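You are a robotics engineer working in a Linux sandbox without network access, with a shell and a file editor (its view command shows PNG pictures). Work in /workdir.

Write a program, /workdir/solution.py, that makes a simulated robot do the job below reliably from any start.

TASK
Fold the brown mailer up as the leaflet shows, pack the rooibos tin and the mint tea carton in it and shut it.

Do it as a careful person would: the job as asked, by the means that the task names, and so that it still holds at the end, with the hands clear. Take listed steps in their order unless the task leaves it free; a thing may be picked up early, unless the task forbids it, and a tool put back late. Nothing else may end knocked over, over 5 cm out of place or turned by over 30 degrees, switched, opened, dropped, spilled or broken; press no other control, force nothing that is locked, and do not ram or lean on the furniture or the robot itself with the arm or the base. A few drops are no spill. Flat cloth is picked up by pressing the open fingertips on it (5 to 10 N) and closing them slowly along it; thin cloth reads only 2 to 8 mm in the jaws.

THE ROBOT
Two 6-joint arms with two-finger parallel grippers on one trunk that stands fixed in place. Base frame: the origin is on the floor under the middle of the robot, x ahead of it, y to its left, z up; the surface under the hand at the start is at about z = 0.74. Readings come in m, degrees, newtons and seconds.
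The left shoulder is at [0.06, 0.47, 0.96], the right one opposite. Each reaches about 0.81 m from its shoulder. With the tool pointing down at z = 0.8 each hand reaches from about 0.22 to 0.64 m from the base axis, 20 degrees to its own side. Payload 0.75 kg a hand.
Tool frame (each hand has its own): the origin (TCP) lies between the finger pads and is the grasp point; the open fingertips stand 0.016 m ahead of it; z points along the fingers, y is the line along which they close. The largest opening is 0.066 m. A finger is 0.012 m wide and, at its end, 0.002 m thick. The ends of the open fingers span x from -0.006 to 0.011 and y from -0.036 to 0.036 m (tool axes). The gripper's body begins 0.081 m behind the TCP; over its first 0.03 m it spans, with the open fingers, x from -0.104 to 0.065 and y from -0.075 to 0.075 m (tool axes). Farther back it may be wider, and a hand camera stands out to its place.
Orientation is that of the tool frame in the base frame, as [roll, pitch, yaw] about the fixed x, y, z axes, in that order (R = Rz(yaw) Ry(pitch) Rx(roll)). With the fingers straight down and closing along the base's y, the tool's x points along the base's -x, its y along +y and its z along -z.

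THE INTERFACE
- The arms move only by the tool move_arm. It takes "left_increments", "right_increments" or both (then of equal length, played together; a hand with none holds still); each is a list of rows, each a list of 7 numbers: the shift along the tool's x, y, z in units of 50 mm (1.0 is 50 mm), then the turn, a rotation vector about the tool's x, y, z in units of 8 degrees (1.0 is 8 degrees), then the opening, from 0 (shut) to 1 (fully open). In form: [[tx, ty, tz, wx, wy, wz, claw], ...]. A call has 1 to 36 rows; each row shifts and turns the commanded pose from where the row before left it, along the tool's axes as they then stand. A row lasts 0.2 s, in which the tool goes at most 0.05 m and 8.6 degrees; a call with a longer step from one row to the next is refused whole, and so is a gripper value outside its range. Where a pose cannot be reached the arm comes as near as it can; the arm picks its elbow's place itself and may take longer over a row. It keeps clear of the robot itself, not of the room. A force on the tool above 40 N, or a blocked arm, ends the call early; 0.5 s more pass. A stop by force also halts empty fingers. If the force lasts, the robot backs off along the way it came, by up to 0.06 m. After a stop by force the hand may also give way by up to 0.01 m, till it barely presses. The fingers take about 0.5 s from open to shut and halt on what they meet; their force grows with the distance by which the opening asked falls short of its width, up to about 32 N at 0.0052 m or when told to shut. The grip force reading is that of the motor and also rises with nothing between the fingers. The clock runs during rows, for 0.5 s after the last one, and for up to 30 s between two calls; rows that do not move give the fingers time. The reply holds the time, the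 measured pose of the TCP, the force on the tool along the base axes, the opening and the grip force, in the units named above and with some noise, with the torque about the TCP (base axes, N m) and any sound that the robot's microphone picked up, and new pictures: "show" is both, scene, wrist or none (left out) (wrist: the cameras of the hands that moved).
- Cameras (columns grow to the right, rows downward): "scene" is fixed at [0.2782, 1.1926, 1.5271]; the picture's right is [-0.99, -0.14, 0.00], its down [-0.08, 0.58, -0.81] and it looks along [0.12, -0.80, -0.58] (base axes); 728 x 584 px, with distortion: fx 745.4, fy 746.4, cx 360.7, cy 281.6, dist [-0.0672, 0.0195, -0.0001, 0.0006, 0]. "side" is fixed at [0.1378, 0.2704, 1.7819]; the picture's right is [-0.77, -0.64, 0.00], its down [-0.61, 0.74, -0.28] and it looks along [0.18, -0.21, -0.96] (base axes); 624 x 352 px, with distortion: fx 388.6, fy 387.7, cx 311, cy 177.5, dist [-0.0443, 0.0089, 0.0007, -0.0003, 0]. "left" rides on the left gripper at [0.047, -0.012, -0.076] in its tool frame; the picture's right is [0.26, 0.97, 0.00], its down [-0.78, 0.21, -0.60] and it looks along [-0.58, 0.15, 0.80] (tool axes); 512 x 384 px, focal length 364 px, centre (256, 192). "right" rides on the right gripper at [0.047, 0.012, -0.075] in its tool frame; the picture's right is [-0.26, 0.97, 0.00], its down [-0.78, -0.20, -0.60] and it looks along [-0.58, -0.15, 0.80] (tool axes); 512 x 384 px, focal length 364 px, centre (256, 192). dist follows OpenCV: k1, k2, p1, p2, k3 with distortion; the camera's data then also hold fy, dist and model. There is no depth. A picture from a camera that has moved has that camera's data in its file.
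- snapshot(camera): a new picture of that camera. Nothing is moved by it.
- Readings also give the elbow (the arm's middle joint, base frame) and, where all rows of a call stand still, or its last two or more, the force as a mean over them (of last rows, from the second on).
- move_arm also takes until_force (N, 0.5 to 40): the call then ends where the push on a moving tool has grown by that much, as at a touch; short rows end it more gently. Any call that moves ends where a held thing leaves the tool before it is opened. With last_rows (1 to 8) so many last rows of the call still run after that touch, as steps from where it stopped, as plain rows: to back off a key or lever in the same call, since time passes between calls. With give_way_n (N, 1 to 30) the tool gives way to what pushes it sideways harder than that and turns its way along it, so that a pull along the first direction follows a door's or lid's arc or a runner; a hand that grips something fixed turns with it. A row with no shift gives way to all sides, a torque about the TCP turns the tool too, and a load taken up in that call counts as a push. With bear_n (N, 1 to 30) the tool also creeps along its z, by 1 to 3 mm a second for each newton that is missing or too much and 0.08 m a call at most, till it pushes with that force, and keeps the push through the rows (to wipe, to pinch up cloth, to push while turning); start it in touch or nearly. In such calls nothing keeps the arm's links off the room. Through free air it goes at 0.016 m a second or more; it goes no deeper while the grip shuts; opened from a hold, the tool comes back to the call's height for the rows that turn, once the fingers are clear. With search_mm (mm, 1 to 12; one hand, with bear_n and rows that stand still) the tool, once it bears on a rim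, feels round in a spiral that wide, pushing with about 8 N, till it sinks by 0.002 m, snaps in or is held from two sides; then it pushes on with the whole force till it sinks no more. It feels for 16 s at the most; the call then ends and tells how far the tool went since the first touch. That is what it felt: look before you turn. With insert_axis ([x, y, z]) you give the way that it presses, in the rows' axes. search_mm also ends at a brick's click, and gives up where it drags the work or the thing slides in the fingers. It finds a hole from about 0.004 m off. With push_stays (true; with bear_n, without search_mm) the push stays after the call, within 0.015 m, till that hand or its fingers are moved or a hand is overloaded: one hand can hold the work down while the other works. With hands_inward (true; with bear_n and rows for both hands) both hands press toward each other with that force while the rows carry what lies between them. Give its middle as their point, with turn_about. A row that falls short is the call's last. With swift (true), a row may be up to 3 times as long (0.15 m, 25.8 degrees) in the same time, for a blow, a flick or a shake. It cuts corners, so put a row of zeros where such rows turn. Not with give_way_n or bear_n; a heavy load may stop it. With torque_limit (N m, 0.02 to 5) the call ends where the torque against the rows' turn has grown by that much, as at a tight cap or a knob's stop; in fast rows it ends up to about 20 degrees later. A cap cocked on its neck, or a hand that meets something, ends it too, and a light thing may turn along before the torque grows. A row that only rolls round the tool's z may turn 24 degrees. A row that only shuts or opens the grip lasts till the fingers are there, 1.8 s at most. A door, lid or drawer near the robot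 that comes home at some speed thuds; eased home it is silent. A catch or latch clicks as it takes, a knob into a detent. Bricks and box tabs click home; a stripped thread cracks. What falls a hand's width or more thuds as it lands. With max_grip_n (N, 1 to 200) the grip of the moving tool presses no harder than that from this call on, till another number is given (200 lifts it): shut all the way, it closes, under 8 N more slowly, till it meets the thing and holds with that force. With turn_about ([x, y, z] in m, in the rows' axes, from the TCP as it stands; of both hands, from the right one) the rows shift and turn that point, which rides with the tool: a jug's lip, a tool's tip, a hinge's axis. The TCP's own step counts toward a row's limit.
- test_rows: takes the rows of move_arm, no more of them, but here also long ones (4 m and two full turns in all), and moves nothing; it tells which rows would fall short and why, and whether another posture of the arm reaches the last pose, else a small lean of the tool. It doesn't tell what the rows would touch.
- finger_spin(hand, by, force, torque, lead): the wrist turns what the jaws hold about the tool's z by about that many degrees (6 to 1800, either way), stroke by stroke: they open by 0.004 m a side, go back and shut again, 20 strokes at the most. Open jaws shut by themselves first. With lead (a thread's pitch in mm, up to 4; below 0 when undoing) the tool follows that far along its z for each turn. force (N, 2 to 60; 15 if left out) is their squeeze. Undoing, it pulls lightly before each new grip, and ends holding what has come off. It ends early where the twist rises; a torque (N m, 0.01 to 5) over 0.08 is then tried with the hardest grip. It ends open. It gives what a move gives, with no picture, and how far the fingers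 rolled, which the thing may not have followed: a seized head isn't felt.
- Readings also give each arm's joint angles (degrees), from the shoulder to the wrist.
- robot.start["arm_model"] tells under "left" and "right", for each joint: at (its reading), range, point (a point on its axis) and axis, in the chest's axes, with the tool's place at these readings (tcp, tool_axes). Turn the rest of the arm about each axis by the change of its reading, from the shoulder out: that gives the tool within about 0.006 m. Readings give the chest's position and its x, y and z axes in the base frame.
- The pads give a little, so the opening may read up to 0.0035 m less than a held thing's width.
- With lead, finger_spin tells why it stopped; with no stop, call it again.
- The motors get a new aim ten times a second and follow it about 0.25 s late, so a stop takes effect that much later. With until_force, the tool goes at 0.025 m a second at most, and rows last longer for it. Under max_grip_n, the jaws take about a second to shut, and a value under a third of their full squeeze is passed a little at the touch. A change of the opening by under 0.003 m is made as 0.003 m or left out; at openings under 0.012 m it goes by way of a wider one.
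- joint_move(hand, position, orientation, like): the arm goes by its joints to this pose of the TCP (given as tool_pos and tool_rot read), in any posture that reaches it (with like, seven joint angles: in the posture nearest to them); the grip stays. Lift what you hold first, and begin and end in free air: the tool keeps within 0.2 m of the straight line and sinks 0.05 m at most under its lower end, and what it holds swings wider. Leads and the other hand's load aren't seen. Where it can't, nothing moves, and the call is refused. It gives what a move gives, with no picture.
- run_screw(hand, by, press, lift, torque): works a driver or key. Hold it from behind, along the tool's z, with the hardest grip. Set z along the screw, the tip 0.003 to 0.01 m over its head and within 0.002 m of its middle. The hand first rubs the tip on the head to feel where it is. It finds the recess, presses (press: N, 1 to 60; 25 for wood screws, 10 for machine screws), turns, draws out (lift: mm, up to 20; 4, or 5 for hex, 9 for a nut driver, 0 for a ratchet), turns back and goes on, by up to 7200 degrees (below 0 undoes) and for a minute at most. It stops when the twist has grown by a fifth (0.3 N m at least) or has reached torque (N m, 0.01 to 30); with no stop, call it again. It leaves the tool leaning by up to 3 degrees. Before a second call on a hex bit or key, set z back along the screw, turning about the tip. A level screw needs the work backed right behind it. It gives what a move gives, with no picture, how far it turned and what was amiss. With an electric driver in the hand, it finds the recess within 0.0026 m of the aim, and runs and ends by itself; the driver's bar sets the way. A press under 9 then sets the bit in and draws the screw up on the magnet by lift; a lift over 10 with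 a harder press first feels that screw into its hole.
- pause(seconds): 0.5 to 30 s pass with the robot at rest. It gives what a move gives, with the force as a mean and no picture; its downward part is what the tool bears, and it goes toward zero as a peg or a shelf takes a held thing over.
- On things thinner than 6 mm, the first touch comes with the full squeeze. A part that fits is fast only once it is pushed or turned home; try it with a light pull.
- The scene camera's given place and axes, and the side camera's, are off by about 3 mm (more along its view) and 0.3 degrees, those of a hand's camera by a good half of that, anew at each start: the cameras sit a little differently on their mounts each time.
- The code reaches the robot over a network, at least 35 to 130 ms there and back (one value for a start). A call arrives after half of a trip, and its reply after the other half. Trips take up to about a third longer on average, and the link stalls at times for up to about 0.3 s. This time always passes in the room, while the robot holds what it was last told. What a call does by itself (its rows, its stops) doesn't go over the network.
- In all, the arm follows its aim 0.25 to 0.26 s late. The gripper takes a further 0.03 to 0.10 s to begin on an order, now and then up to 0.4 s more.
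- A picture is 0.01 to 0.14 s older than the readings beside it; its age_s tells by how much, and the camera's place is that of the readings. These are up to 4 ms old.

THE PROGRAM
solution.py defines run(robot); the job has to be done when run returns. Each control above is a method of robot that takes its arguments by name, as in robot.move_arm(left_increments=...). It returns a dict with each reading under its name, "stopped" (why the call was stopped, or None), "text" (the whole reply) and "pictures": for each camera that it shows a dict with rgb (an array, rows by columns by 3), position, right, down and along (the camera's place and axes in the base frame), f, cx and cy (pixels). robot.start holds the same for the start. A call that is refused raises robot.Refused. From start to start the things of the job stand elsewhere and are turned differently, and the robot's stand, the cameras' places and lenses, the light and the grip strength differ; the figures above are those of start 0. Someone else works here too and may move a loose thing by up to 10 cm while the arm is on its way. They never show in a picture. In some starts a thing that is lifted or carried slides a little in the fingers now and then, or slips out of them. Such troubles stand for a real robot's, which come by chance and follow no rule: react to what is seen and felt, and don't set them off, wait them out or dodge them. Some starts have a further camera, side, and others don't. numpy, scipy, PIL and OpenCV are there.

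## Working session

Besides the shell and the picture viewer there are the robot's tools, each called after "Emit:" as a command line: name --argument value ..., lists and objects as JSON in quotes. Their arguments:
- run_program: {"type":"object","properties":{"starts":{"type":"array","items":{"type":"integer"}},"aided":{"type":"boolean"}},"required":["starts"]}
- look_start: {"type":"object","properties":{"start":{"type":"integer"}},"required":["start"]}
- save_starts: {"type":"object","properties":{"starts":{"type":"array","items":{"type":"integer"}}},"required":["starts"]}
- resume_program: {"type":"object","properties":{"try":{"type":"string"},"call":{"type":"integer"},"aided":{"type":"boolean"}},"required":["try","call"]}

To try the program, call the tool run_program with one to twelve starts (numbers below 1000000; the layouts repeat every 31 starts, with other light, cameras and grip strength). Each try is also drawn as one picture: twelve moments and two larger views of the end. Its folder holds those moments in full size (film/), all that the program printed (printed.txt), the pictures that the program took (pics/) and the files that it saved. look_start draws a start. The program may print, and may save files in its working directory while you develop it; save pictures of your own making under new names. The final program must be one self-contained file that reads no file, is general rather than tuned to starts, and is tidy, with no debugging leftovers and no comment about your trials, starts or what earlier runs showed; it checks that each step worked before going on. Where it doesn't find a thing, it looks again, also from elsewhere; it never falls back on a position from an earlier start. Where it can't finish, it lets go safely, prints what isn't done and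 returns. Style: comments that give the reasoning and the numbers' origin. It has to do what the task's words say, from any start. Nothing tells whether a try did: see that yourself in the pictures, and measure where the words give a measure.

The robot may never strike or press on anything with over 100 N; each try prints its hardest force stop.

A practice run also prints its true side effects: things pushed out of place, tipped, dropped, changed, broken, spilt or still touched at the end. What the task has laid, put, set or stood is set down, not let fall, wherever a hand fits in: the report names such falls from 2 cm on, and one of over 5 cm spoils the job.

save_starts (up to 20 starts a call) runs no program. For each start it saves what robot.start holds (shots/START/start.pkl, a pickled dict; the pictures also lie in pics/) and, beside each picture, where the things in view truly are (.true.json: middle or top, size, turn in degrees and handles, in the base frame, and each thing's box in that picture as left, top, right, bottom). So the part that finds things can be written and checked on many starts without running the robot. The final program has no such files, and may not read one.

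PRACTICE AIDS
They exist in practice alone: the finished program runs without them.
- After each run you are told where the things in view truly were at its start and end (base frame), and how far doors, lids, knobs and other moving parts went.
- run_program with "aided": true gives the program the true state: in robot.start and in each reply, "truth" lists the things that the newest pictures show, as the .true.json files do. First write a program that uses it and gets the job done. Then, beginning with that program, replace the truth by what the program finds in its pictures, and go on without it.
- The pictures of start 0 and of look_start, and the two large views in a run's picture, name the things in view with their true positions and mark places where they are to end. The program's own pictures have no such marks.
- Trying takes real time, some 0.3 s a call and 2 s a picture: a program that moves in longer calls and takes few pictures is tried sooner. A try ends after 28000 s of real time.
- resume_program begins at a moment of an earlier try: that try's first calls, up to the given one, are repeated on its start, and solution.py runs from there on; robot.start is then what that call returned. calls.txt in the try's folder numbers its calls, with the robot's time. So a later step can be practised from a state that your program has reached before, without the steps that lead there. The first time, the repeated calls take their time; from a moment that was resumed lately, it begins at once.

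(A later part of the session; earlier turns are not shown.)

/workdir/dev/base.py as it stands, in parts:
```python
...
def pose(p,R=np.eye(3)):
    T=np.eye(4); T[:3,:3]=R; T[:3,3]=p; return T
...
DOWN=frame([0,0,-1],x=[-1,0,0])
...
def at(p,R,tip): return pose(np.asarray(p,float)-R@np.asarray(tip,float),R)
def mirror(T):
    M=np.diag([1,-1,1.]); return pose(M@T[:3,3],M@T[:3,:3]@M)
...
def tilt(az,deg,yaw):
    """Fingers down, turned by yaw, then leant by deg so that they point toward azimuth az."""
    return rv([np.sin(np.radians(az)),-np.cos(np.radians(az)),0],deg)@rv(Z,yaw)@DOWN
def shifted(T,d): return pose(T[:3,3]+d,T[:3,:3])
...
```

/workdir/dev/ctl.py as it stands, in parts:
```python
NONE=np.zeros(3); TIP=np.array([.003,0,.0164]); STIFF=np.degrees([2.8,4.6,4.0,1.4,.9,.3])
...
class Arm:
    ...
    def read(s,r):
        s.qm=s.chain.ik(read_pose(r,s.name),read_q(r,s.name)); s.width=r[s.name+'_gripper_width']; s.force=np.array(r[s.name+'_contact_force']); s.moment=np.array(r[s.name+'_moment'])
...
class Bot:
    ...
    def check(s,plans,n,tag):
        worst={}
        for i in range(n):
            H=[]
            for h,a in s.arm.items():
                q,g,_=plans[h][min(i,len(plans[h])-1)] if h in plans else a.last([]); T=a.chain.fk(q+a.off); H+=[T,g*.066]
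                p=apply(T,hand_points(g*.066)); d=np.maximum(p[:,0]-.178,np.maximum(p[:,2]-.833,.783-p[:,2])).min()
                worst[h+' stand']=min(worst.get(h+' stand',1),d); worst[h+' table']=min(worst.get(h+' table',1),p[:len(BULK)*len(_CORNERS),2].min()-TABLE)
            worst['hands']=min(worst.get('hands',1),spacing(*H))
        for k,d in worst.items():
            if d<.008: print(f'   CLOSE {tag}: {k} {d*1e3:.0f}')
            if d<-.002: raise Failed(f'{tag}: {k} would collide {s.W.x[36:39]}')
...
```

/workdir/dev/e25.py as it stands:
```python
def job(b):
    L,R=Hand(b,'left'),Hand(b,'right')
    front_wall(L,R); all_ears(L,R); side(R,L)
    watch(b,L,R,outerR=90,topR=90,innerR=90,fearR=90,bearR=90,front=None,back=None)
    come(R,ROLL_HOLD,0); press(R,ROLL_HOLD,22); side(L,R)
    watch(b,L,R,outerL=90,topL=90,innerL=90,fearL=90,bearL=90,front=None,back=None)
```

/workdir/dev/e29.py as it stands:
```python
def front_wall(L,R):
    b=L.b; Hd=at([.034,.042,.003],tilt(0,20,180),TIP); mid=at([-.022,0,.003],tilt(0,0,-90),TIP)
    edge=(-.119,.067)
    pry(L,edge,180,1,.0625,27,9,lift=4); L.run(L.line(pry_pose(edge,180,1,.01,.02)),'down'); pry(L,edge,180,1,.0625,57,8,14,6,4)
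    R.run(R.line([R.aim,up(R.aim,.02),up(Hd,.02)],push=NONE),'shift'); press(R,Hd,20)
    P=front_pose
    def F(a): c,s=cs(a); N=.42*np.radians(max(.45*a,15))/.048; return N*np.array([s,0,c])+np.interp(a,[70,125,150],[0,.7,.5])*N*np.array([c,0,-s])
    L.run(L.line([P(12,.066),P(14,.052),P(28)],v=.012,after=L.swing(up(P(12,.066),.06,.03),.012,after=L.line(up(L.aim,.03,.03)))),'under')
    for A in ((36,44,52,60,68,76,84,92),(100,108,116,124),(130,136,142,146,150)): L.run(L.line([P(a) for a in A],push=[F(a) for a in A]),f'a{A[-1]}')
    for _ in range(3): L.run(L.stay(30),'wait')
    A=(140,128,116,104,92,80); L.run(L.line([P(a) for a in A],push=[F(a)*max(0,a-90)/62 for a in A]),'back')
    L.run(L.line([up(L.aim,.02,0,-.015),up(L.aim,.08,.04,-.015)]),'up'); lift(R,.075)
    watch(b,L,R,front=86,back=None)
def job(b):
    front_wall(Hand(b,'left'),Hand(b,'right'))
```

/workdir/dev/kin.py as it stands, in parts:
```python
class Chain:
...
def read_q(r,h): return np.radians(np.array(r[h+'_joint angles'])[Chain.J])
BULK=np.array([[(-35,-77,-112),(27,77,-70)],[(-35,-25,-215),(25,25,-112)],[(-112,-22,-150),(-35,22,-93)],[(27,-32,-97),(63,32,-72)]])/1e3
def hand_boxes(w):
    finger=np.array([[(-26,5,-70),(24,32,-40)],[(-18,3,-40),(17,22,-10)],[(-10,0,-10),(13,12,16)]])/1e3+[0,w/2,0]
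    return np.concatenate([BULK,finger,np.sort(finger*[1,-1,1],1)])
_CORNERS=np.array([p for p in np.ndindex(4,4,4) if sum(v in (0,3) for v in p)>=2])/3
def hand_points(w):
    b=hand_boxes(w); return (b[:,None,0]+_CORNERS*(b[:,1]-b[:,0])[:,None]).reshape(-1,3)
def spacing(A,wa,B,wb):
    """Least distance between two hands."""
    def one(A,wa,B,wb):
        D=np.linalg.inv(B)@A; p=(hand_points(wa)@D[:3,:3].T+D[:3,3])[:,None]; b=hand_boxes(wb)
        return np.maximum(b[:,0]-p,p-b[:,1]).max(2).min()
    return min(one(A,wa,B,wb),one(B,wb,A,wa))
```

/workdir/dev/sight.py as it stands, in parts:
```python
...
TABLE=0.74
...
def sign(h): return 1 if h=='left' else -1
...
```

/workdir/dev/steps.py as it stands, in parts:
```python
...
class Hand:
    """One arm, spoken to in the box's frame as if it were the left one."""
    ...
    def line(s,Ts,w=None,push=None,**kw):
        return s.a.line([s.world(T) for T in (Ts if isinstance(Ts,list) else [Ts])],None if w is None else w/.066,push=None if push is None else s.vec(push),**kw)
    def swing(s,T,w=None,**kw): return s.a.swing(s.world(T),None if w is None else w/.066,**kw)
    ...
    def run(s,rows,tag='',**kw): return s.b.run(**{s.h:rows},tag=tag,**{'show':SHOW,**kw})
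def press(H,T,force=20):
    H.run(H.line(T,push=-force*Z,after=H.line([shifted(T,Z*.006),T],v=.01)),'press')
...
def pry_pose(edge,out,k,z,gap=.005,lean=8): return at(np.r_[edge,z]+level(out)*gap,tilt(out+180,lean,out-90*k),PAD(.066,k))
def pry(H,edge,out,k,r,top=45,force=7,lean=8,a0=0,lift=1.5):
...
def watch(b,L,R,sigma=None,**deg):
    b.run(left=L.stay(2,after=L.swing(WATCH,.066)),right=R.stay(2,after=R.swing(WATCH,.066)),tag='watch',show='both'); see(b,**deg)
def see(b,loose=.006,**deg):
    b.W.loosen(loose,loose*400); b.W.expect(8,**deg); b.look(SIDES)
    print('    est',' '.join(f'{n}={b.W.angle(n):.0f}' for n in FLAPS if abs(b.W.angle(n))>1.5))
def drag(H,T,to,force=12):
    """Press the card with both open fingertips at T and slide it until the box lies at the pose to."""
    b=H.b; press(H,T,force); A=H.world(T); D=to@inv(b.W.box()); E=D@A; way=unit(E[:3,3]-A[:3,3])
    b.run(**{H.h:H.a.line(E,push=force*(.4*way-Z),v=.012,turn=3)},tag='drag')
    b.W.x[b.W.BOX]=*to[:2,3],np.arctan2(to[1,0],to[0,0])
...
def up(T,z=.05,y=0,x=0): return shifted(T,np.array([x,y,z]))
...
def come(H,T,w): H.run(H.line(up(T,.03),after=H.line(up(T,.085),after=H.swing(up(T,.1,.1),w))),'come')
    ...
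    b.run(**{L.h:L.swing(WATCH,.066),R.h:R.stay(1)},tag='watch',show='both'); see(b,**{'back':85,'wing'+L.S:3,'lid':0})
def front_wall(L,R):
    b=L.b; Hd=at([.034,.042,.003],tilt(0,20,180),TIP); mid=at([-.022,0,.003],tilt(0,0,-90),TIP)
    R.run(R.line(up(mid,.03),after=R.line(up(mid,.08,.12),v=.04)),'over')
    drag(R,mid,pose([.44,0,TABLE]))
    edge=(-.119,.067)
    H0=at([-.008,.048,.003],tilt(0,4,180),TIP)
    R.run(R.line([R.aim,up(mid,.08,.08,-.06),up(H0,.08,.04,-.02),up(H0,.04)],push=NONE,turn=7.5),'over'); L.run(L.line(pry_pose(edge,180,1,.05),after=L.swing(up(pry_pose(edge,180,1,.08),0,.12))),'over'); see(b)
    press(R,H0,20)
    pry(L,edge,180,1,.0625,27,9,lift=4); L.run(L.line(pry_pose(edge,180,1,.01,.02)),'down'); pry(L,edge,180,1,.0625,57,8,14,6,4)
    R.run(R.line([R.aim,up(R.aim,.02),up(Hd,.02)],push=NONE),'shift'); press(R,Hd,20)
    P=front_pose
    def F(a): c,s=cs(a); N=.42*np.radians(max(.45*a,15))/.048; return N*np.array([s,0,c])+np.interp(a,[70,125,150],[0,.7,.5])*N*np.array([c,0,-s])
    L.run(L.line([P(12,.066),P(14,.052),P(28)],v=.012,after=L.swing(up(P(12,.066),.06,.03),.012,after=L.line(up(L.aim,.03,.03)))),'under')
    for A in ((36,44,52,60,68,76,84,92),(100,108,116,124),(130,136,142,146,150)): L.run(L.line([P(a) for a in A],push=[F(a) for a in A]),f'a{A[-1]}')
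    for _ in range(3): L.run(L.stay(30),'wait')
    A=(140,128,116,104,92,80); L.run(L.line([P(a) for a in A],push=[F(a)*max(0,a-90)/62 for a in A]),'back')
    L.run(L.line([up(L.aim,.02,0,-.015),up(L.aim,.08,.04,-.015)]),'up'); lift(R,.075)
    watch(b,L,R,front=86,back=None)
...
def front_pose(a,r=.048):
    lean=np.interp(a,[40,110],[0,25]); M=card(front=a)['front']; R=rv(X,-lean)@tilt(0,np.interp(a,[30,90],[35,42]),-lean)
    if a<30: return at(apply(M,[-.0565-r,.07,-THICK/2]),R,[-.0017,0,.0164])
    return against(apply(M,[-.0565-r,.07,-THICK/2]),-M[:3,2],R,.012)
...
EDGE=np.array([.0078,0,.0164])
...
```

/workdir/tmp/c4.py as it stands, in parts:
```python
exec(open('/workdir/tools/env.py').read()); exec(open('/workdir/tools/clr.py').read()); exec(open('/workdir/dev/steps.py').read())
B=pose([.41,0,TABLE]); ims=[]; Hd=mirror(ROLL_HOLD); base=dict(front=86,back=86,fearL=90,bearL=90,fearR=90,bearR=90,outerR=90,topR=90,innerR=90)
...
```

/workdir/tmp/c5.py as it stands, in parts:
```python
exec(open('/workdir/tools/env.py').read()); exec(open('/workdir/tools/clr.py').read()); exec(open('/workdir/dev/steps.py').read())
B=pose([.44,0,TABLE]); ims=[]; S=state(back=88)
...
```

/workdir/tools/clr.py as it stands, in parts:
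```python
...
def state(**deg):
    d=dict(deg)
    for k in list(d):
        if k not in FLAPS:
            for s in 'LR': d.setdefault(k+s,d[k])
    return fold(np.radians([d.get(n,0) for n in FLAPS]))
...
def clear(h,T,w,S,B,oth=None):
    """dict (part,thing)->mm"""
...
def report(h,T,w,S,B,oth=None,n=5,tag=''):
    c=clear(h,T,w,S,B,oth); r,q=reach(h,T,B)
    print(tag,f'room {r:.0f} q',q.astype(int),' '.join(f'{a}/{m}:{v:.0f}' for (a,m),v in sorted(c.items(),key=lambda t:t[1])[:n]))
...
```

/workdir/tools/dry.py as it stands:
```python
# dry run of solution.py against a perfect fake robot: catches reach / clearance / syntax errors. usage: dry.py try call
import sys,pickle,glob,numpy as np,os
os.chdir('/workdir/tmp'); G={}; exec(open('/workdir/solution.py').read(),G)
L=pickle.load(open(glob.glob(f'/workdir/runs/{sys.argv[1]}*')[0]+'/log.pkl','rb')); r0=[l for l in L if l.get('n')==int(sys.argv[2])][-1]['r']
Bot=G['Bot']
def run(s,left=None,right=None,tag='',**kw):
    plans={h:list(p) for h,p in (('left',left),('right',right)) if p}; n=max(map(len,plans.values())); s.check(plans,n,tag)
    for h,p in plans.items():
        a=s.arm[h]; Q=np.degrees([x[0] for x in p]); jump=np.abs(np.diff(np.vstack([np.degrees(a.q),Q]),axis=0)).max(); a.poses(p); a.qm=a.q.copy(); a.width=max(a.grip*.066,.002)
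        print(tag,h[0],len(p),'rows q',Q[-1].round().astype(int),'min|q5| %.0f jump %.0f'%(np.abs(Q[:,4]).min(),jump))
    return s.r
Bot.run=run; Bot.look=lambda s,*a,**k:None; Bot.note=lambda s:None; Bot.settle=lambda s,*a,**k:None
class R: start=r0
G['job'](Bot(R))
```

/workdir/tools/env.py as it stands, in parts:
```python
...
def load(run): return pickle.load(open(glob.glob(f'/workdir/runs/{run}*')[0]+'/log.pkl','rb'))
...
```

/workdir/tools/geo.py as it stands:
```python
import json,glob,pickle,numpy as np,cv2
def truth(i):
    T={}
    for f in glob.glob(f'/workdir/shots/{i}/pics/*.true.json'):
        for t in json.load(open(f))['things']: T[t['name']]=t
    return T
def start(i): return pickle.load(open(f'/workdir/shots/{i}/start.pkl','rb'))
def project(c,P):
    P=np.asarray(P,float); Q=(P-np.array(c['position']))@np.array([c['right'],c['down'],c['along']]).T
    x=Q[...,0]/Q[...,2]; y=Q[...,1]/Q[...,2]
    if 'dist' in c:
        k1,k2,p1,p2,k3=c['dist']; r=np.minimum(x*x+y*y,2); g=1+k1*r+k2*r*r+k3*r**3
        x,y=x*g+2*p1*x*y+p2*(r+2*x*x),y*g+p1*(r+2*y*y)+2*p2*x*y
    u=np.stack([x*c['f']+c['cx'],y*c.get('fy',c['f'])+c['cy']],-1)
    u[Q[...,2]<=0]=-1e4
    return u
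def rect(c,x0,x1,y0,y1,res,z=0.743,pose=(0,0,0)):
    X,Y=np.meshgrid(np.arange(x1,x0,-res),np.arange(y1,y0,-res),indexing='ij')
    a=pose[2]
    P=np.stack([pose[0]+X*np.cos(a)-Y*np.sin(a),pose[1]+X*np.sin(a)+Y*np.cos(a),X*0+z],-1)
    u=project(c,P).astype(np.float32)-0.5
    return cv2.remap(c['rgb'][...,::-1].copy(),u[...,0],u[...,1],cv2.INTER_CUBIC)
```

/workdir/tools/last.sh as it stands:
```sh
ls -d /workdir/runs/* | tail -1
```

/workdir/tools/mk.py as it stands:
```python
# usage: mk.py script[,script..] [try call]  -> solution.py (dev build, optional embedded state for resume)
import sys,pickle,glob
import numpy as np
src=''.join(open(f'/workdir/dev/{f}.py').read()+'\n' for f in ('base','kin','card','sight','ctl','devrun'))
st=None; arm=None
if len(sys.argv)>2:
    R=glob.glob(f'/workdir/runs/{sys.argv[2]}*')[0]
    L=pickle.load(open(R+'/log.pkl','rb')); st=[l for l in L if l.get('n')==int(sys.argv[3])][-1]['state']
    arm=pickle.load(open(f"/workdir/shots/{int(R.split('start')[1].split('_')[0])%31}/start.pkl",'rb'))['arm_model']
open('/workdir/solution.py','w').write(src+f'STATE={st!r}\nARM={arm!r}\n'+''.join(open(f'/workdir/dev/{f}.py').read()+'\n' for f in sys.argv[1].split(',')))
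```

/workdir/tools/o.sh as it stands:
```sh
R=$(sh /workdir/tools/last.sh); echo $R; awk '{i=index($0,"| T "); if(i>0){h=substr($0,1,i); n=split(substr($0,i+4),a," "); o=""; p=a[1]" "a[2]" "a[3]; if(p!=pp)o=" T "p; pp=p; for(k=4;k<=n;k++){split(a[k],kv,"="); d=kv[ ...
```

```bash
cd /workdir; python3 - <<'EOF'
s=open('dev/steps.py').read()
a=s.index("def front_wall"); c=s.index("    P=front_pose")
new='''def front_wall(L,R):
    b=L.b; Hd=at([.034,.042,.003],tilt(0,20,180),TIP); mid=at([-.028,.02,.003],tilt(-90,52,-90),EDGE); edge=(-.119,.035)
    R.run(R.line(up(mid,.02),.04,after=R.line(up(mid,.06,.12),v=.04)),'over')
    drag(R,mid,pose([.44,0,TABLE]))
    b.run(**{R.h:R.line([R.aim,up(R.aim,.02)],push=NONE),L.h:L.line(pry_pose(edge,180,1,.05),after=L.swing(up(pry_pose(edge,180,1,.08),0,.12)))},tag='over',show='both'); see(b)
    press(R,mid,20)
    pry(L,edge,180,1,.0625,46,12,lift=4)
    R.run(R.line([R.aim,up(mid,.03,.02),up(mid,.08,.1,-.01),up(Hd,.08,.06,-.03),up(Hd,.03)],push=NONE,turn=7.5),'over'); press(R,Hd,20)
'''
s=s[:a]+new+s[c:]
open('dev/steps.py','w').write(s)
open('dev/e29.py','w').write('''def job(b):
    front_wall(Hand(b,'left'),Hand(b,'right'))
''')
EOF
python3 tools/mk.py steps,e29 044 32;  python3 tools/dry.py 044 32 | head -30
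```

```text
over r 11 rows q [  51   34  122  129   35 -153] min|q5| 34 jump 17
press r 6 rows q [  51   37  121  132   36 -157] min|q5| 35 jump 1
drag r 12 rows q [  38   48   92   92   38 -125] min|q5| 36 jump 3
over l 34 rows q [ 59  40  78  -7  58 151] min|q5| 36 jump 9
over r 4 rows q [  38   45   93   89   38 -122] min|q5| 38 jump 3
    est back=89 lid=-3 wingL=4
press r 7 rows q [  38   48   92   92   38 -125] min|q5| 38 jump 1
feel l 16 rows q [ 58  46  78  -8  53 151] min|q5| 52 jump 1
    edge at [4. 0. 0.]
   CLOSE pry: hands 5
pry l 20 rows q [ 56  43  73  -7  59 148] min|q5| 53 jump 1
   CLOSE free: hands 5
free l 4 rows q [ 59  40  80  -7  57 152] min|q5| 57 jump 4
   CLOSE over: hands -9Traceback (most recent call last):
  File "/workdir/tools/dry.py", line 14, in <module>
    G['job'](Bot(R))
    ~~~~~~~~^^^^^^^^
  File "<string>", line 682, in job
  File "<string>", line 604, in front_wall
  File "<string>", line 503, in run
  File "/workdir/tools/dry.py", line 7, in run
    plans={h:list(p) for h,p in (('left',left),('right',right)) if p}; n=max(map(len,plans.values())); s.check(plans,n,tag)
                                                                                                       ~~~~~~~^^^^^^^^^^^^^
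  File "<string>", line 441, in check
Failed: over: hands would collide [0.44 0.   0.  ]
```

```bash
cd /workdir; python3 - <<'EOF'
s=open('dev/steps.py').read()
s=s.replace("""    R.run(R.line([R.aim,up(mid,.03,.02),up(mid,.08,.1,-.01)""","""    L.run(L.swing(up(front_pose(12,.066),.06,.04),.012,after=L.line(up(L.aim,.03,.06))),'aside')
    R.run(R.line([R.aim,up(mid,.03,.02),up(mid,.08,.1,-.01)""")
s=s.replace("L.run(L.line([P(12,.066),P(14,.052),P(28)],v=.012,after=L.swing(up(P(12,.066),.06,.03),.012,after=L.line(up(L.aim,.03,.03)))),'under')","L.run(L.line([P(10,.07),P(14,.052),P(28)],v=.012),'under')")
open('dev/steps.py','w').write(s)
EOF
python3 tools/mk.py steps,e29 044 32;  python3 tools/dry.py 044 32 | tail -22
```

```text
feel l 16 rows q [ 58  46  78  -8  53 151] min|q5| 52 jump 1
    edge at [4. 0. 0.]
   CLOSE pry: hands 5
pry l 20 rows q [ 56  43  73  -7  59 148] min|q5| 53 jump 1
   CLOSE free: hands 5
free l 4 rows q [ 59  40  80  -7  57 152] min|q5| 57 jump 4
aside l 19 rows q [ 69  24 113 -51  43 107] min|q5| 43 jump 5
over r 29 rows q [  51   51   63  -17   55 -116] min|q5| 38 jump 8
press r 8 rows q [  51   55   63  -18   52 -115] min|q5| 52 jump 1
under l 11 rows q [ 68  37 101 -53  42 108] min|q5| 41 jump 2
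a92 l 8 rows q [ 63  32 111 -87  29 128] min|q5| 29 jump 7
a124 l 4 rows q [  58   33  111 -105   25  139] min|q5| 25 jump 8
a150 l 5 rows q [  56   37  109 -108   24  141] min|q5| 24 jump 1
wait l 30 rows q [  56   37  109 -108   24  141] min|q5| 24 jump 0
wait l 30 rows q [  56   37  109 -108   24  141] min|q5| 24 jump 0
wait l 30 rows q [  56   37  109 -108   24  141] min|q5| 24 jump 0
back l 6 rows q [ 64  32 110 -77  32 121] min|q5| 24 jump 10
up l 4 rows q [ 64  15 118 -65  34 107] min|q5| 33 jump 4
lift r 7 rows q [  51   47   61  -16   60 -119] min|q5| 52 jump 3
watch l 22 rows q [ 19  21 106  32  49 -92] min|q5| 34 jump 11
watch r 19 rows q [ 19  21 105  34  50 -88] min|q5| 50 jump 3
    est front=86 back=89 lid=-3 wingL=4
```

Emit:
resume_program --try "044_start18" --call 32 --aided true

```text
start 18: the program ran to its end; ended at 155 s after 11 calls; force stops 0; side effects: mailer is still touched; picture: runs/062_start18/film.png
truly, at the start (base frame, m): brown mailer middle [0.304, -0.007, 0.741], turned -88.0 degrees; rooibos tin middle [0.378, 0.31, 0.749], turned -57.0 degrees; brown mailer inside top [0.308, -0.006, 0.743], turned -88.0 degrees; mint tea carton middle [0.396, -0.294, 0.749], turned 32.0 degrees; brown mailer right back ear middle [0.396, -0.123, 0.741], turned to 0.0 degrees (shut 90.0, open 0.0); brown mailer right wall top middle [0.311, -0.171, 0.741], turned to 0.0 degrees (shut 90.0, open 0.0); brown mailer right inner wall middle [0.312, -0.206, 0.741], turned to 0.0 degrees (shut 90.0, open 0.0); brown mailer right outer wall middle [0.31, -0.137, 0.741], turned to -0.0 degrees (shut 90.0, open 0.0); brown mailer right lid wing middle [0.483, -0.11, 0.741], turned to 0.0 degrees (shut 90.0, open 0.0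); brown mailer right front ear middle [0.223, -0.13, 0.741], turned to -0.0 degrees (shut 90.0, open 0.0); brown mailer left inner wall middle [0.296, 0.192, 0.741], turned to 0.0 degrees (shut 90.0, open 0.0); brown mailer back wall middle [0.392, -0.003, 0.741], turned to -0.0 degrees (shut 90.0, open 0.0); brown mailer left wall top middle [0.298, 0.158, 0.741], turned to 0.0 degrees (shut 90.0, open 0.0); brown mailer left back ear middle [0.386, 0.117, 0.741], turned to 0.0 degrees (shut 90.0, open 0.0); brown mailer left outer wall middle [0.299, 0.123, 0.741], turned to -0.0 degrees (shut 90.0, open 0.0); brown mailer lid middle [0.479, 0.0, 0.741], turned to -0.0 degrees (shut 90.0, open 0.0)
truly, at the end (base frame, m): brown mailer middle [0.4, -0.016, 0.741], turned -85.0 degrees; rooibos tin middle [0.378, 0.31, 0.749], turned -57.0 degrees; brown mailer inside top [0.404, -0.016, 0.743], turned -85.0 degrees; mint tea carton middle [0.396, -0.294, 0.749], turned 32.0 degrees; brown mailer back wall middle [0.469, -0.011, 0.771], turned to 67.7 degrees (shut 90.0, open 0.0); brown mailer right outer wall middle [0.411, -0.146, 0.742], turned to 0.3 degrees (shut 90.0, open 0.0); brown mailer right back ear middle [0.483, -0.13, 0.767], turned to -12.4 degrees (shut 90.0, open 0.0); brown mailer left front ear middle [0.304, 0.096, 0.742], turned to 0.9 degrees (shut 90.0, open 0.0); brown mailer front wall middle [0.313, -0.024, 0.742], turned to 0.4 degrees (shut 90.0, open 0.0); brown mailer right wall top middle [0.414, -0.181, 0.742], turned to -0.0 degrees (shut 90.0, open 0.0); brown mailer lid middle [0.502, -0.008, 0.85], turned to -0.6 degrees (shut 90.0, open 0.0); brown mailer right front ear middle [0.324, -0.143, 0.742], turned to 0.3 degrees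 (shut 90.0, open 0.0); brown mailer right lid wing middle [0.511, -0.118, 0.851], turned to -1.4 degrees (shut 90.0, open 0.0); brown mailer right inner wall middle [0.416, -0.215, 0.742], turned to -0.1 degrees (shut 90.0, open 0.0); brown mailer left back ear middle [0.464, 0.108, 0.767], turned to -12.5 degrees (shut 90.0, open 0.0); brown mailer left outer wall middle [0.39, 0.113, 0.742], turned to 0.8 degrees (shut 90.0, open 0.0)
truly, parts that move: brown mailer right back ear turns from 90 (shut) to 0 (open) degrees: 0 at the start, -16.8 to 0 on the way, -12.4 at the end; brown mailer right wall top turns from 90 (shut) to 0 (open) degrees: 0 at the start, 0 to 0.1 on the way, -0 at the end; brown mailer right inner wall turns from 90 (shut) to 0 (open) degrees: 0 at the start, -0.1 to 0 on the way, -0.1 at the end; brown mailer right outer wall turns from 90 (shut) to 0 (open) degrees: -0 at the start, -0 to 0.4 on the way, 0.3 at the end; brown mailer right lid wing turns from 90 (shut) to 0 (open) degrees: 0 at the start, -1.6 to 0.2 on the way, -1.4 at the end; brown mailer right front ear turns from 90 (shut) to 0 (open) degrees: -0 at the start, -0 to 0.3 on the way, 0.3 at the end; brown mailer left inner wall turns from 90 (shut) to 0 (open) degrees: 0 at the start, 0 to 0 on the way, 0 at the end; brown mailer back wall turns from 90 (shut) to 0 (open) degrees: -0 at the start, -0 to 88.8 on the way, 67.7 at the end
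```

```bash
cd /workdir; sh tools/o.sh 200 150
```

```text
/workdir/runs/062_start18
#33 over r -27 -30 39 e 1 -1 0 F -4 -6 4 w40 | T 305 -15 -3 back=89 bearR=-17
#34 press r -27 -30 19 e 1 -2 0 F 0 0 21 w40 |
#35 drag r 111 -8 19 e 4 -2 0 F -12 -4 18 w39 | 
#36 over l -92 38 72 e 2 0 1 F -6 9 1 w66 | #36 over r -29 -29 40 e -1 -1 1 F 6 4 -8 w40 | T 386 -12 10 back=66 bearL=-12 bearR=-12 wingL=3
    look [(13, 137), (118, 149)] [385.6 -15.9  10.1]
    est back=89 lid=-3 wingL=4
#37 press r -24 -32 19 e 4 -4 -1 F 4 4 26 w40 |
#38 feel l -83 38 19 e 2 0 -1 F -19 13 8 w66 | T 391 -13 8
    edge at [ 5.8  0.6 -1.6]
   CLOSE pry: hands 5
#39 pry l -39 42 64 e 24 4 -1 F -1 0 -4 w66 | T 401 -16 5 back=68
   CLOSE free: hands 5
#40 free l -94 37 65 e 4 -1 0 F 4 -14 -4 w66 |
#41 aside l -129 110 85 e 3 0 -2 F 0 -2 2 w12 |
#42 over r 26 -43 50 e 1 -1 2 F -8 -10 2 w40 |
#43 press r 26 -44 18 e 0 -2 1 F 12 15 20 w40 | T 400 -16 5
   CLOSE under: left stand -25
EXC Failed('under: left stand would collide [ 0.3856 -0.0159  0.1757]') ['job:683', 'front_wall:608', 'run:503', 'run:412', 'check:441']
```

```bash
cd /workdir; python3 tools/pics.py 34:s,36:s,34:r,36:r 2 1
```

```text
(no output)
```

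View /workdir/tmp/v.png

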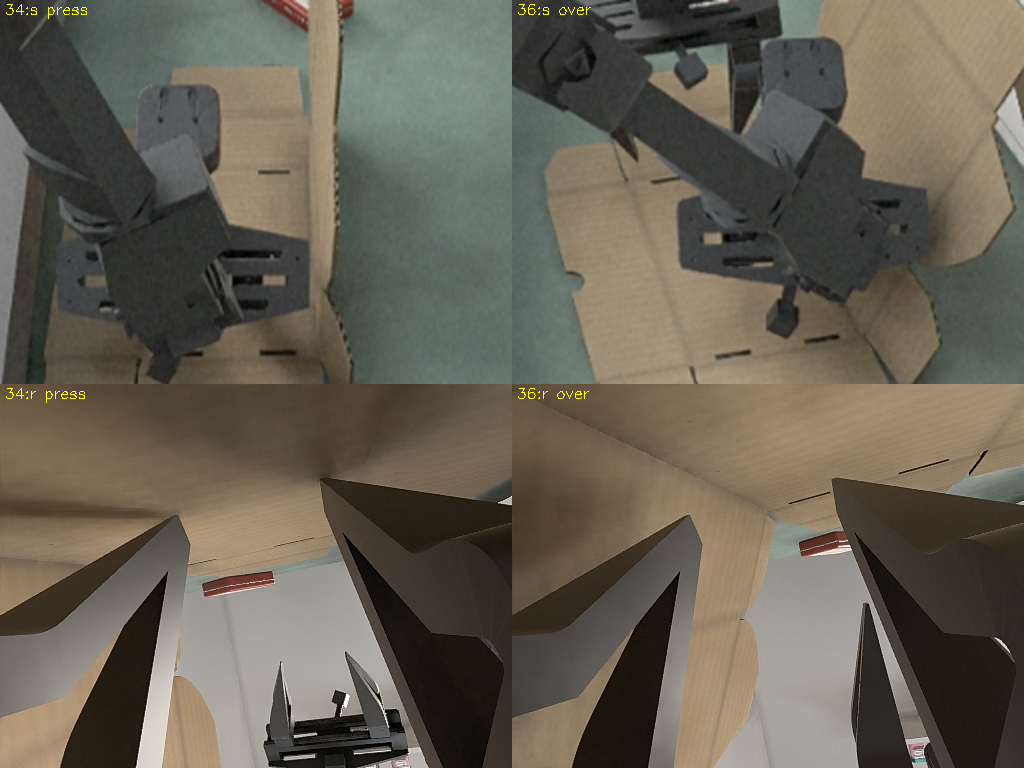

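```bash
cd /workdir; cat > tmp/a2.py <<'EOF'
exec(open('/workdir/tools/env.py').read())
for run,ns in (('062',range(33,41)),('061',range(39,46)),('059',range(33,42))):
    for l in load(run):
        if l['n'] in ns:
            r=l['r']; m={t['name']:t for t in r.get('truth',[])}.get('brown mailer')
            print(run,l['n'],l['tag'],np.round(np.array(r['right_tool_pos'])*1e3),np.round(r['right_tool_rot']),r['right_contact_force'],r['right_moment'],r['right_gripper_width'],m and (m['centre'],m['yaw']))
EOF
python3 tmp/a2.py
```

```text
062 33 over [288. -46. 783.] [177.  53. -99.] [-4.1, -6.2, 4.2] [0.2, -0.01, 0.12] 0.0399 ([0.305, -0.015, 0.741], -93.0)
062 34 press [288. -46. 763.] [ 176.   52. -100.] [-0.2, 0.0, 20.7] [0.5, 0.34, 0.04] 0.0399 ([0.305, -0.015, 0.741], -93.0)
062 35 drag [425. -31. 765.] [176.  52. -98.] [-12.4, -3.5, 17.8] [-0.02, 0.17, -0.21] 0.0393 ([0.381, -0.011, 0.741], -82.0)
062 36 over [420. -30. 786.] [176.  53. -96.] [5.6, 4.4, -7.9] [-0.09, -0.06, -0.13] 0.0399 ([0.386, -0.012, 0.741], -80.0)
062 37 press [378. -52. 764.] [176.  53. -88.] [4.3, 3.7, 25.9] [0.36, 0.41, 0.17] 0.0399 ([0.386, -0.012, 0.741], -80.0)
062 38 feel [378. -53. 764.] [176.  52. -88.] [2.0, 1.2, 26.0] [0.24, 0.39, 0.1] 0.0399 ([0.391, -0.013, 0.741], -82.0)
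062 39 pry [378. -53. 764.] [176.  52. -88.] [0.6, 1.4, 26.6] [0.16, 0.33, 0.0] 0.0399 ([0.401, -0.016, 0.741], -85.0)
062 40 free [378. -53. 764.] [176.  52. -88.] [0.3, 0.9, 25.9] [0.18, 0.3, 0.02] 0.0399 ([0.401, -0.016, 0.741], -85.0)
061 39 feel [426. -51. 759.] [-179.   -2.   -5.] [7.4, 5.3, 23.0] [0.51, 0.09, -0.1] 0.066 ([0.438, 0.003, 0.741], -91.0)
061 40 pry [429. -53. 760.] [-179.   -3.   -6.] [5.7, 3.5, 21.7] [0.54, 0.0, -0.16] 0.066 ([0.443, -0.001, 0.741], -93.0)
061 41 free [429. -53. 760.] [-179.   -3.   -6.] [6.4, 2.6, 22.4] [0.58, 0.0, -0.17] 0.066 ([0.443, -0.001, 0.741], -93.0)
061 42 down [429. -53. 760.] [-179.   -3.   -6.] [4.8, 3.3, 20.4] [0.6, -0.02, -0.15] 0.066 ([0.443, -0.001, 0.741], -93.0)
061 43 feel [429. -54. 760.] [-179.   -3.   -6.] [4.9, 3.1, 20.1] [0.51, 0.0, -0.14] 0.066 ([0.443, -0.001, 0.741], -93.0)
061 44 pry [431. -55. 760.] [-179.   -3.   -6.] [5.7, 0.3, 21.7] [0.67, -0.1, -0.14] 0.0658 ([0.447, -0.003, 0.741], -96.0)
061 45 free [431. -55. 760.] [-179.   -3.   -6.] [5.2, 0.4, 22.0] [0.68, -0.05, -0.18] 0.0658 ([0.447, -0.003, 0.741], -96.0)
059 33 over [285. -15. 793.] [179.   1. -97.] [-4.5, -10.6, 1.2] [0.2, -0.08, 0.02] 0.066 ([0.305, -0.015, 0.741], -93.0)
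059 34 press [284. -15. 760.] [178.   0. -97.] [0.7, 1.3, 18.6] [0.11, 0.36, 0.12] 0.066 ([0.305, -0.015, 0.741], -93.0)
059 35 drag [420.   2. 760.] [178.   1. -94.] [-15.6, -12.2, 12.4] [0.17, 0.26, 0.01] 0.066 ([0.435, 0.004, 0.741], -90.0)
059 36 over [430. -49. 804.] [-179.   -3.   -4.] [-9.3, -11.5, 0.8] [0.16, -0.12, 0.0] 0.066 ([0.437, 0.003, 0.741], -90.0)
059 37 over [430. -48. 804.] [-179.   -3.   -4.] [-6.4, -6.8, 1.5] [0.11, -0.06, 0.02] 0.066 ([0.437, 0.003, 0.741], -90.0)
059 38 press [425. -50. 760.] [-179.   -2.   -4.] [5.6, 4.9, 22.0] [0.48, 0.02, 0.07] 0.066 ([0.437, 0.003, 0.741], -90.0)
059 39 feel [426. -50. 760.] [-179.   -2.   -5.] [7.7, 8.4, 22.9] [0.46, 0.12, -0.02] 0.066 ([0.437, 0.003, 0.741], -90.0)
059 40 pry [427. -52. 760.] [-179.   -3.   -6.] [4.8, 2.9, 22.8] [0.49, 0.03, -0.16] 0.066 ([0.441, 0.001, 0.741], -92.0)
059 41 free [427. -52. 760.] [-179.   -3.   -6.] [5.8, 2.8, 22.0] [0.52, 0.02, -0.18] 0.066 ([0.441, 0.001, 0.741], -92.0)
```

```bash
cd /workdir
cat > tmp/c5.py <<'EOF'
exec(open('/workdir/tools/env.py').read()); exec(open('/workdir/tools/clr.py').read()); exec(open('/workdir/dev/steps.py').read())
B=pose([.44,0,TABLE]); ims=[]; S=state(back=88)
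for py,x,y,lean,w in ((.035,-.03,.02,25,.03),(.035,-.03,.025,30,.03),(.035,-.03,.03,20,.03),(.035,-.03,.035,25,.03),(.035,-.03,.015,32,.03)):
    T=pry_pose((-.119,py),180,1,0); H0=mirror(at([x,y,.003],tilt(-90,lean,90),[-.003,0,.0164]))
    print(py,x,y,lean,[round(min(v for (a,m),v in clear('right',H0,w,S,B,(shifted(T,np.array(d)),.066)).items() if m=='other')) for d in ((0,0,0),(.008,0,.03),(.018,0,.044),(.03,0,.052))]); report('right',H0,w,S,B,n=9); report('right',H0,w,S,pose([.30,0,TABLE]),n=9)
EOF
python3 tmp/c5.py
```

```text
0.035 -0.03 0.02 25 [4, 2, 6, 12]
 room 22 q [ 46  48  79  28  38 116] f-/base:1 f+/base:1 f-/table:4 f+/table:4 f-/front:8 rail/lid:10 rail/wingR:11 rail/back:11 rail/bearR:14
 room 34 q [ 60  36 104  35  22 120] f-/base:1 f+/base:1 f-/table:4 f+/table:4 f-/front:8 rail/lid:10 rail/wingR:11 rail/back:11 rail/bearR:14
0.035 -0.03 0.025 30 [11, 2, 5, 11]
 room 24 q [ 44  46  84  39  35 104] f-/base:1 f+/base:1 f-/table:4 f+/table:4 f-/front:7 rail/bearR:10 rail/back:10 rail/lid:10 rail/wingR:10
 room 35 q [ 58  35 109  56  18  97] f-/base:1 f+/base:1 f-/table:4 f+/table:4 f-/front:7 rail/bearR:10 rail/back:10 rail/lid:10 rail/wingR:10
0.035 -0.03 0.03 20 [6, 2, 7, 13]
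 room 22 q [ 47  48  77  21  42 123] f-/base:1 f+/base:1 f-/table:3 f+/table:3 f-/front:8 rail/wingR:11 rail/lid:11 rail/back:14 rail/bearR:15
 room 34 q [ 60  36 102  22  26 131] f-/base:1 f+/base:1 f-/table:3 f+/table:3 f-/front:8 rail/wingR:11 rail/lid:11 rail/back:14 rail/bearR:15
0.035 -0.03 0.035 25 [11, 2, 6, 12]
 room 24 q [ 45  46  82  30  37 113] f-/base:1 f+/base:1 f-/table:4 f+/table:4 f-/front:8 rail/wingR:11 rail/lid:11 rail/bearR:12 rail/back:12
 room 36 q [ 59  34 107  38  21 115] f-/base:1 f+/base:1 f-/table:4 f+/table:4 f-/front:8 rail/wingR:11 rail/lid:11 rail/bearR:12 rail/back:12
0.035 -0.03 0.015 32 [10, 2, 5, 12]
 room 23 q [ 44  47  83  43  34 102] f-/base:1 f+/base:1 f-/table:4 f+/table:4 f-/front:7 rail/back:10 rail/lid:10 rail/wingR:11 rail/bearR:11
 room 34 q [ 59  36 108  63  18  91] f-/base:1 f+/base:1 f-/table:4 f+/table:4 f-/front:7 rail/back:10 rail/lid:10 rail/wingR:11 rail/bearR:11
```

```bash
cd /workdir; cat > tmp/c5.py <<'EOF'
exec(open('/workdir/tools/env.py').read()); exec(open('/workdir/tools/clr.py').read()); exec(open('/workdir/dev/steps.py').read())
B=pose([.44,0,TABLE]); ims=[]; S=state(back=88)
for py,x,y,lean,w in ((.04,-.03,.03,28,.03),(.045,-.03,.025,28,.03),(.04,-.03,.02,30,.03),(.045,-.03,.03,25,.03)):
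    T=pry_pose((-.119,py),180,1,0); H0=mirror(at([x,y,.003],tilt(-90,lean,90),[-.003,0,.0164]))
    print(py,x,y,lean,[sorted((round(v),a) for (a,m),v in clear('right',H0,w,S,B,(shifted(T,np.array(d)),.066)).items() if m=='other')[:2] for d in ((0,0,0),(.003,0,.016),(.008,0,.03),(.018,0,.044))],[round(spacing(shifted(T,np.array(d)),.066,H0,w)*1e3) for d in ((0,0,0),(.003,0,.016),(.008,0,.03),(.018,0,.044))])
EOF
python3 tmp/c5.py
```

```text
0.04 -0.03 0.03 28 [[(11, 'cam'), (20, 'f-')], [(6, 'cam'), (24, 'f-')], [(2, 'cam'), (26, 'rail')], [(5, 'cam'), (31, 'rail')]] [10, 7, 2, 5]
0.045 -0.03 0.025 28 [[(11, 'cam'), (20, 'f-')], [(6, 'cam'), (24, 'f-')], [(2, 'cam'), (26, 'rail')], [(5, 'cam'), (31, 'rail')]] [10, 7, 2, 5]
0.04 -0.03 0.02 30 [[(11, 'cam'), (15, 'f-')], [(6, 'cam'), (17, 'rail')], [(2, 'cam'), (21, 'rail')], [(5, 'cam'), (28, 'rail')]] [10, 7, 2, 5]
0.045 -0.03 0.03 25 [[(11, 'cam'), (20, 'f-')], [(6, 'cam'), (24, 'rail')], [(2, 'cam'), (25, 'rail')], [(6, 'cam'), (30, 'rail')]] [10, 7, 2, 6]
```

```bash
cd /workdir; python3 - <<'EOF'
s=open('dev/steps.py').read()
s=s.replace("mid=at([-.028,.02,.003],tilt(-90,52,-90),EDGE); edge=(-.119,.035)","mid=at([-.027,.025,.003],tilt(-90,28,90),[-.003,0,.0164]); edge=(-.119,.04)")
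s=s.replace("R.run(R.line(up(mid,.02),.04,after=R.line(up(mid,.06,.12),v=.04)),'over')","R.run(R.line([up(mid,.06,.03,-.008),up(mid,.02,0,-.008)],.03,after=R.swing(up(mid,.1,.18,-.05))),'over')")
s=s.replace("drag(R,mid,pose([.44,0,TABLE]))","drag(R,up(mid,0,0,-.008),pose([.44,0,TABLE]))")
s=s.replace("up(Hd,.03)],push=NONE,turn=7.5),'over'); press(R,Hd,20)","up(Hd,.03)],.066,push=NONE,turn=7.5),'over'); press(R,Hd,20)")
open('dev/steps.py','w').write(s)
EOF
python3 tools/mk.py steps,e29 044 32;  python3 tools/dry.py 044 32 | head -16
```

```text
   CLOSE over: right stand 3
over r 38 rows q [ 57  30 111  47  19 112] min|q5| 19 jump 7
press r 6 rows q [ 57  33 111  54  17 106] min|q5| 17 jump 2
drag r 12 rows q [ 44  46  83  38  36 111] min|q5| 19 jump 3
   CLOSE over: hands 5
over l 34 rows q [ 58  39  80  -7  57 151] min|q5| 36 jump 9
over r 4 rows q [ 44  43  83  36  37 113] min|q5| 36 jump 2
    est back=89 lid=-3 wingL=4
press r 7 rows q [ 44  47  81  37  37 111] min|q5| 37 jump 1
   CLOSE feel: hands 5
feel l 16 rows q [ 57  45  79  -8  52 151] min|q5| 51 jump 1
    edge at [4. 0. 0.]
   CLOSE pry: hands -4Traceback (most recent call last):
  File "/workdir/tools/dry.py", line 14, in <module>
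    G['job'](Bot(R))
    ~~~~~~~~^^^^^^^^
  File "<string>", line 683, in job
  File "<string>", line 603, in front_wall
  File "<string>", line 517, in pry
  File "<string>", line 503, in run
  File "/workdir/tools/dry.py", line 7, in run
    plans={h:list(p) for h,p in (('left',left),('right',right)) if p}; n=max(map(len,plans.values())); s.check(plans,n,tag)
                                                                                                       ~~~~~~~^^^^^^^^^^^^^
  File "<string>", line 441, in check
Failed: pry: hands would collide [0.44 0.   0.  ]
```

```bash
cd /workdir; python3 - <<'EOF'
s=open('dev/kin.py').read()
s=s.replace("[(27,-32,-97),(63,32,-72)]])/1e3","[(27,-30,-97),(63,8,-72)]])/1e3")
s=s.replace("def hand_boxes(w):","def hand_boxes(w,k=1):").replace("return np.concatenate([BULK,finger,","return np.concatenate([np.sort(BULK*[1,k,1],1),finger,")
s=s.replace("def hand_points(w):\n    b=hand_boxes(w)","def hand_points(w,k=1):\n    b=hand_boxes(w,k)")
s=s.replace("def one(A,wa,B,wb):","def one(A,wa,B,wb,k):").replace("p=(hand_points(wa)@","p=(hand_points(wa,k)@").replace("b=hand_boxes(wb)\n","b=hand_boxes(wb,-k)\n").replace("min(one(A,wa,B,wb),one(B,wb,A,wa))","min(one(A,wa,B,wb,1),one(B,wb,A,wa,-1))")
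open('dev/kin.py','w').write(s)
s=open('dev/ctl.py').read()
s=s.replace("hand_points(g*.066))","hand_points(g*.066,sign(h)))")
open('dev/ctl.py','w').write(s)
EOF
python3 tools/mk.py steps,e29 044 32;  python3 tools/dry.py 044 32 | grep -v rows
```

```text
   CLOSE over: right stand 3
    est back=89 lid=-3 wingL=4
    edge at [4. 0. 0.]Traceback (most recent call last):
  File "/workdir/tools/dry.py", line 14, in <module>
    G['job'](Bot(R))
    ~~~~~~~~^^^^^^^^
  File "<string>", line 683, in job
  File "<string>", line 605, in front_wall
  File "<string>", line 500, in line
  File "<string>", line 362, in line
Failed: right hand cannot reach [ 0.421 -0.115  0.838] [ 44.  26. 101.   1.  29. 183.]
```

Emit:
resume_program --try "044_start18" --call 32 --aided true

```text
start 18: the program ran to its end; ended at 150 s after 10 calls; force stops 0; side effects: mailer is still touched; picture: runs/063_start18/film.png
truly, at the start (base frame, m): brown mailer middle [0.304, -0.007, 0.741], turned -88.0 degrees; rooibos tin middle [0.378, 0.31, 0.749], turned -57.0 degrees; brown mailer inside top [0.308, -0.006, 0.743], turned -88.0 degrees; mint tea carton middle [0.396, -0.294, 0.749], turned 32.0 degrees; brown mailer right back ear middle [0.396, -0.123, 0.741], turned to 0.0 degrees (shut 90.0, open 0.0); brown mailer right wall top middle [0.311, -0.171, 0.741], turned to 0.0 degrees (shut 90.0, open 0.0); brown mailer right inner wall middle [0.312, -0.206, 0.741], turned to 0.0 degrees (shut 90.0, open 0.0); brown mailer right outer wall middle [0.31, -0.137, 0.741], turned to -0.0 degrees (shut 90.0, open 0.0); brown mailer right lid wing middle [0.483, -0.11, 0.741], turned to 0.0 degrees (shut 90.0, open 0.0); brown mailer right front ear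 middle [0.223, -0.13, 0.741], turned to -0.0 degrees (shut 90.0, open 0.0); brown mailer left inner wall middle [0.296, 0.192, 0.741], turned to 0.0 degrees (shut 90.0, open 0.0); brown mailer back wall middle [0.392, -0.003, 0.741], turned to -0.0 degrees (shut 90.0, open 0.0); brown mailer left wall top middle [0.298, 0.158, 0.741], turned to 0.0 degrees (shut 90.0, open 0.0); brown mailer left back ear middle [0.386, 0.117, 0.741], turned to 0.0 degrees (shut 90.0, open 0.0); brown mailer left outer wall middle [0.299, 0.123, 0.741], turned to -0.0 degrees (shut 90.0, open 0.0); brown mailer lid middle [0.479, 0.0, 0.741], turned to -0.0 degrees (shut 90.0, open 0.0)
truly, at the end (base frame, m): brown mailer middle [0.439, -0.003, 0.741], turned -95.0 degrees; rooibos tin middle [0.378, 0.31, 0.749], turned -57.0 degrees; brown mailer inside top [0.443, -0.003, 0.743], turned -95.0 degrees; mint tea carton middle [0.396, -0.294, 0.749], turned 32.0 degrees; brown mailer front wall middle [0.352, 0.005, 0.75], turned to 15.4 degrees (shut 90.0, open 0.0); brown mailer back wall middle [0.499, -0.008, 0.773], turned to 82.5 degrees (shut 90.0, open 0.0); brown mailer left front ear middle [0.364, 0.124, 0.75], turned to 1.0 degrees (shut 90.0, open 0.0); brown mailer right outer wall middle [0.428, -0.132, 0.742], turned to 0.7 degrees (shut 90.0, open 0.0); brown mailer right front ear middle [0.344, -0.115, 0.749], turned to 0.0 degrees (shut 90.0, open 0.0); brown mailer right back ear middle [0.496, -0.127, 0.77], turned to -16.7 degrees (shut 90.0, open 0.0); brown mailer right wall top middle [0.425, -0.167, 0.742], turned to -0.2 degrees (shut 90.0, open 0.0); brown mailer lid middle [0.511, -0.009, 0.858], turned to -0.5 degrees (shut 90.0, open 0.0); brown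 mailer right lid wing middle [0.502, -0.118, 0.859], turned to 0.2 degrees (shut 90.0, open 0.0); brown mailer left outer wall middle [0.45, 0.127, 0.742], turned to 0.1 degrees (shut 90.0, open 0.0); brown mailer right inner wall middle [0.422, -0.201, 0.742], turned to -0.2 degrees (shut 90.0, open 0.0); brown mailer left wall top middle [0.453, 0.162, 0.742], turned to -0.0 degrees (shut 90.0, open 0.0)
truly, parts that move: brown mailer right back ear turns from 90 (shut) to 0 (open) degrees: 0 at the start, -16.8 to 0 on the way, -16.7 at the end; brown mailer right wall top turns from 90 (shut) to 0 (open) degrees: 0 at the start, -0.2 to 0.1 on the way, -0.2 at the end; brown mailer right inner wall turns from 90 (shut) to 0 (open) degrees: 0 at the start, -0.2 to 0 on the way, -0.2 at the end; brown mailer right outer wall turns from 90 (shut) to 0 (open) degrees: -0 at the start, -0 to 0.8 on the way, 0.7 at the end; brown mailer right lid wing turns from 90 (shut) to 0 (open) degrees: 0 at the start, 0 to 0.2 on the way, 0.2 at the end; brown mailer right front ear turns from 90 (shut) to 0 (open) degrees: -0 at the start, -0 to -0 on the way, 0 at the end; brown mailer left inner wall turns from 90 (shut) to 0 (open) degrees: 0 at the start, 0 to 0 on the way, -0 at the end; brown mailer back wall turns from 90 (shut) to 0 (open) degrees: -0 at the start, -0 to 88.8 on the way, 82.5 at the end
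```

```bash
cd /workdir; sh tools/o.sh 200 150
```

```text
/workdir/runs/063_start18
   CLOSE over: right stand 3
#34 over r -34 -31 39 e 1 -1 0 F -3 -6 5 w30 | T 305 -15 -3 back=89 bearR=-17 wingL=3
#35 press r -35 -31 18 e 0 -1 -1 F 2 5 12 w30 |
#36 drag r 102 -10 18 e 2 -2 -1 F -11 -6 12 w30 | 
#37 over l -91 43 71 e 2 0 1 F -5 9 2 w66 | #37 over r -36 -31 40 e -1 -1 1 F 6 6 -6 w30 | T 429 6 -1 back=83
    look [(34, 48), (100, 122)] [428.    5.8  -1.1]
    est back=89 lid=-3 wingL=4
#38 press r -28 -32 17 e -1 -2 -2 F 10 12 19 w30 |
#39 feel l -85 43 20 e 0 0 -1 F -22 13 11 w66 | T 431 3 -2
    edge at [ 3.8  0.4 -0.8]
#40 pry l -62 43 59 e 3 0 -6 F -17 10 5 w66 | T 439 -3 -5 front=38
#41 free l -97 43 66 e 4 0 1 F 7 -10 -3 w66 | front=15
#42 aside l -130 110 86 e 2 0 -1 F 3 -9 -4 w12 |
EXC Failed('right hand cannot reach [ 0.404 -0.111  0.838] [ 45.  25. 104.   5.  27. 174.]') ['job:683', 'front_wall:605', 'line:500', 'line:362']
```

```bash
cd /workdir
python3 - <<'EOF'
s=open('dev/steps.py').read()
a=s.index("    L.run(L.swing(up(front_pose(12,.066),.06,.04)"); c=s.index("    P=front_pose")
s=s[:a]+'''    front_wall2(L,R)
def front_wall2(L,R):
    b=L.b; Hd=at([.034,.042,.003],tilt(0,20,180),TIP)
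    b.run(**{L.h:L.line(up(L.aim,.04,.1)),R.h:R.line([R.aim,up(R.aim,.03,.01),up(R.aim,.09,.2,-.04)],push=NONE)},tag='aside'); watch(b,L,R,front=15,back=None)
    come(R,Hd,.066); press(R,Hd,20); L.run(L.swing(up(front_pose(12,.066),.06,.04),.012),'over')
'''+s[c:]
s=s.replace("pry(L,edge,180,1,.0625,46,12,lift=4)","pry(L,edge,180,1,.0625,52,10.5,lift=4)")
open('dev/steps.py','w').write(s)
EOF
sed -i 's/front_wall(L,R)/front_wall2(L,R)/' dev/e25.py; python3 tools/mk.py steps,e25 063 41;  python3 tools/dry.py 063 41 | grep -v "rows\|est\|edge"
```

```text
   CLOSE under: left stand 7
    lever 0.06
    lever 0.11
   CLOSE roll6: hands 6
   CLOSE roll6: hands 6
```

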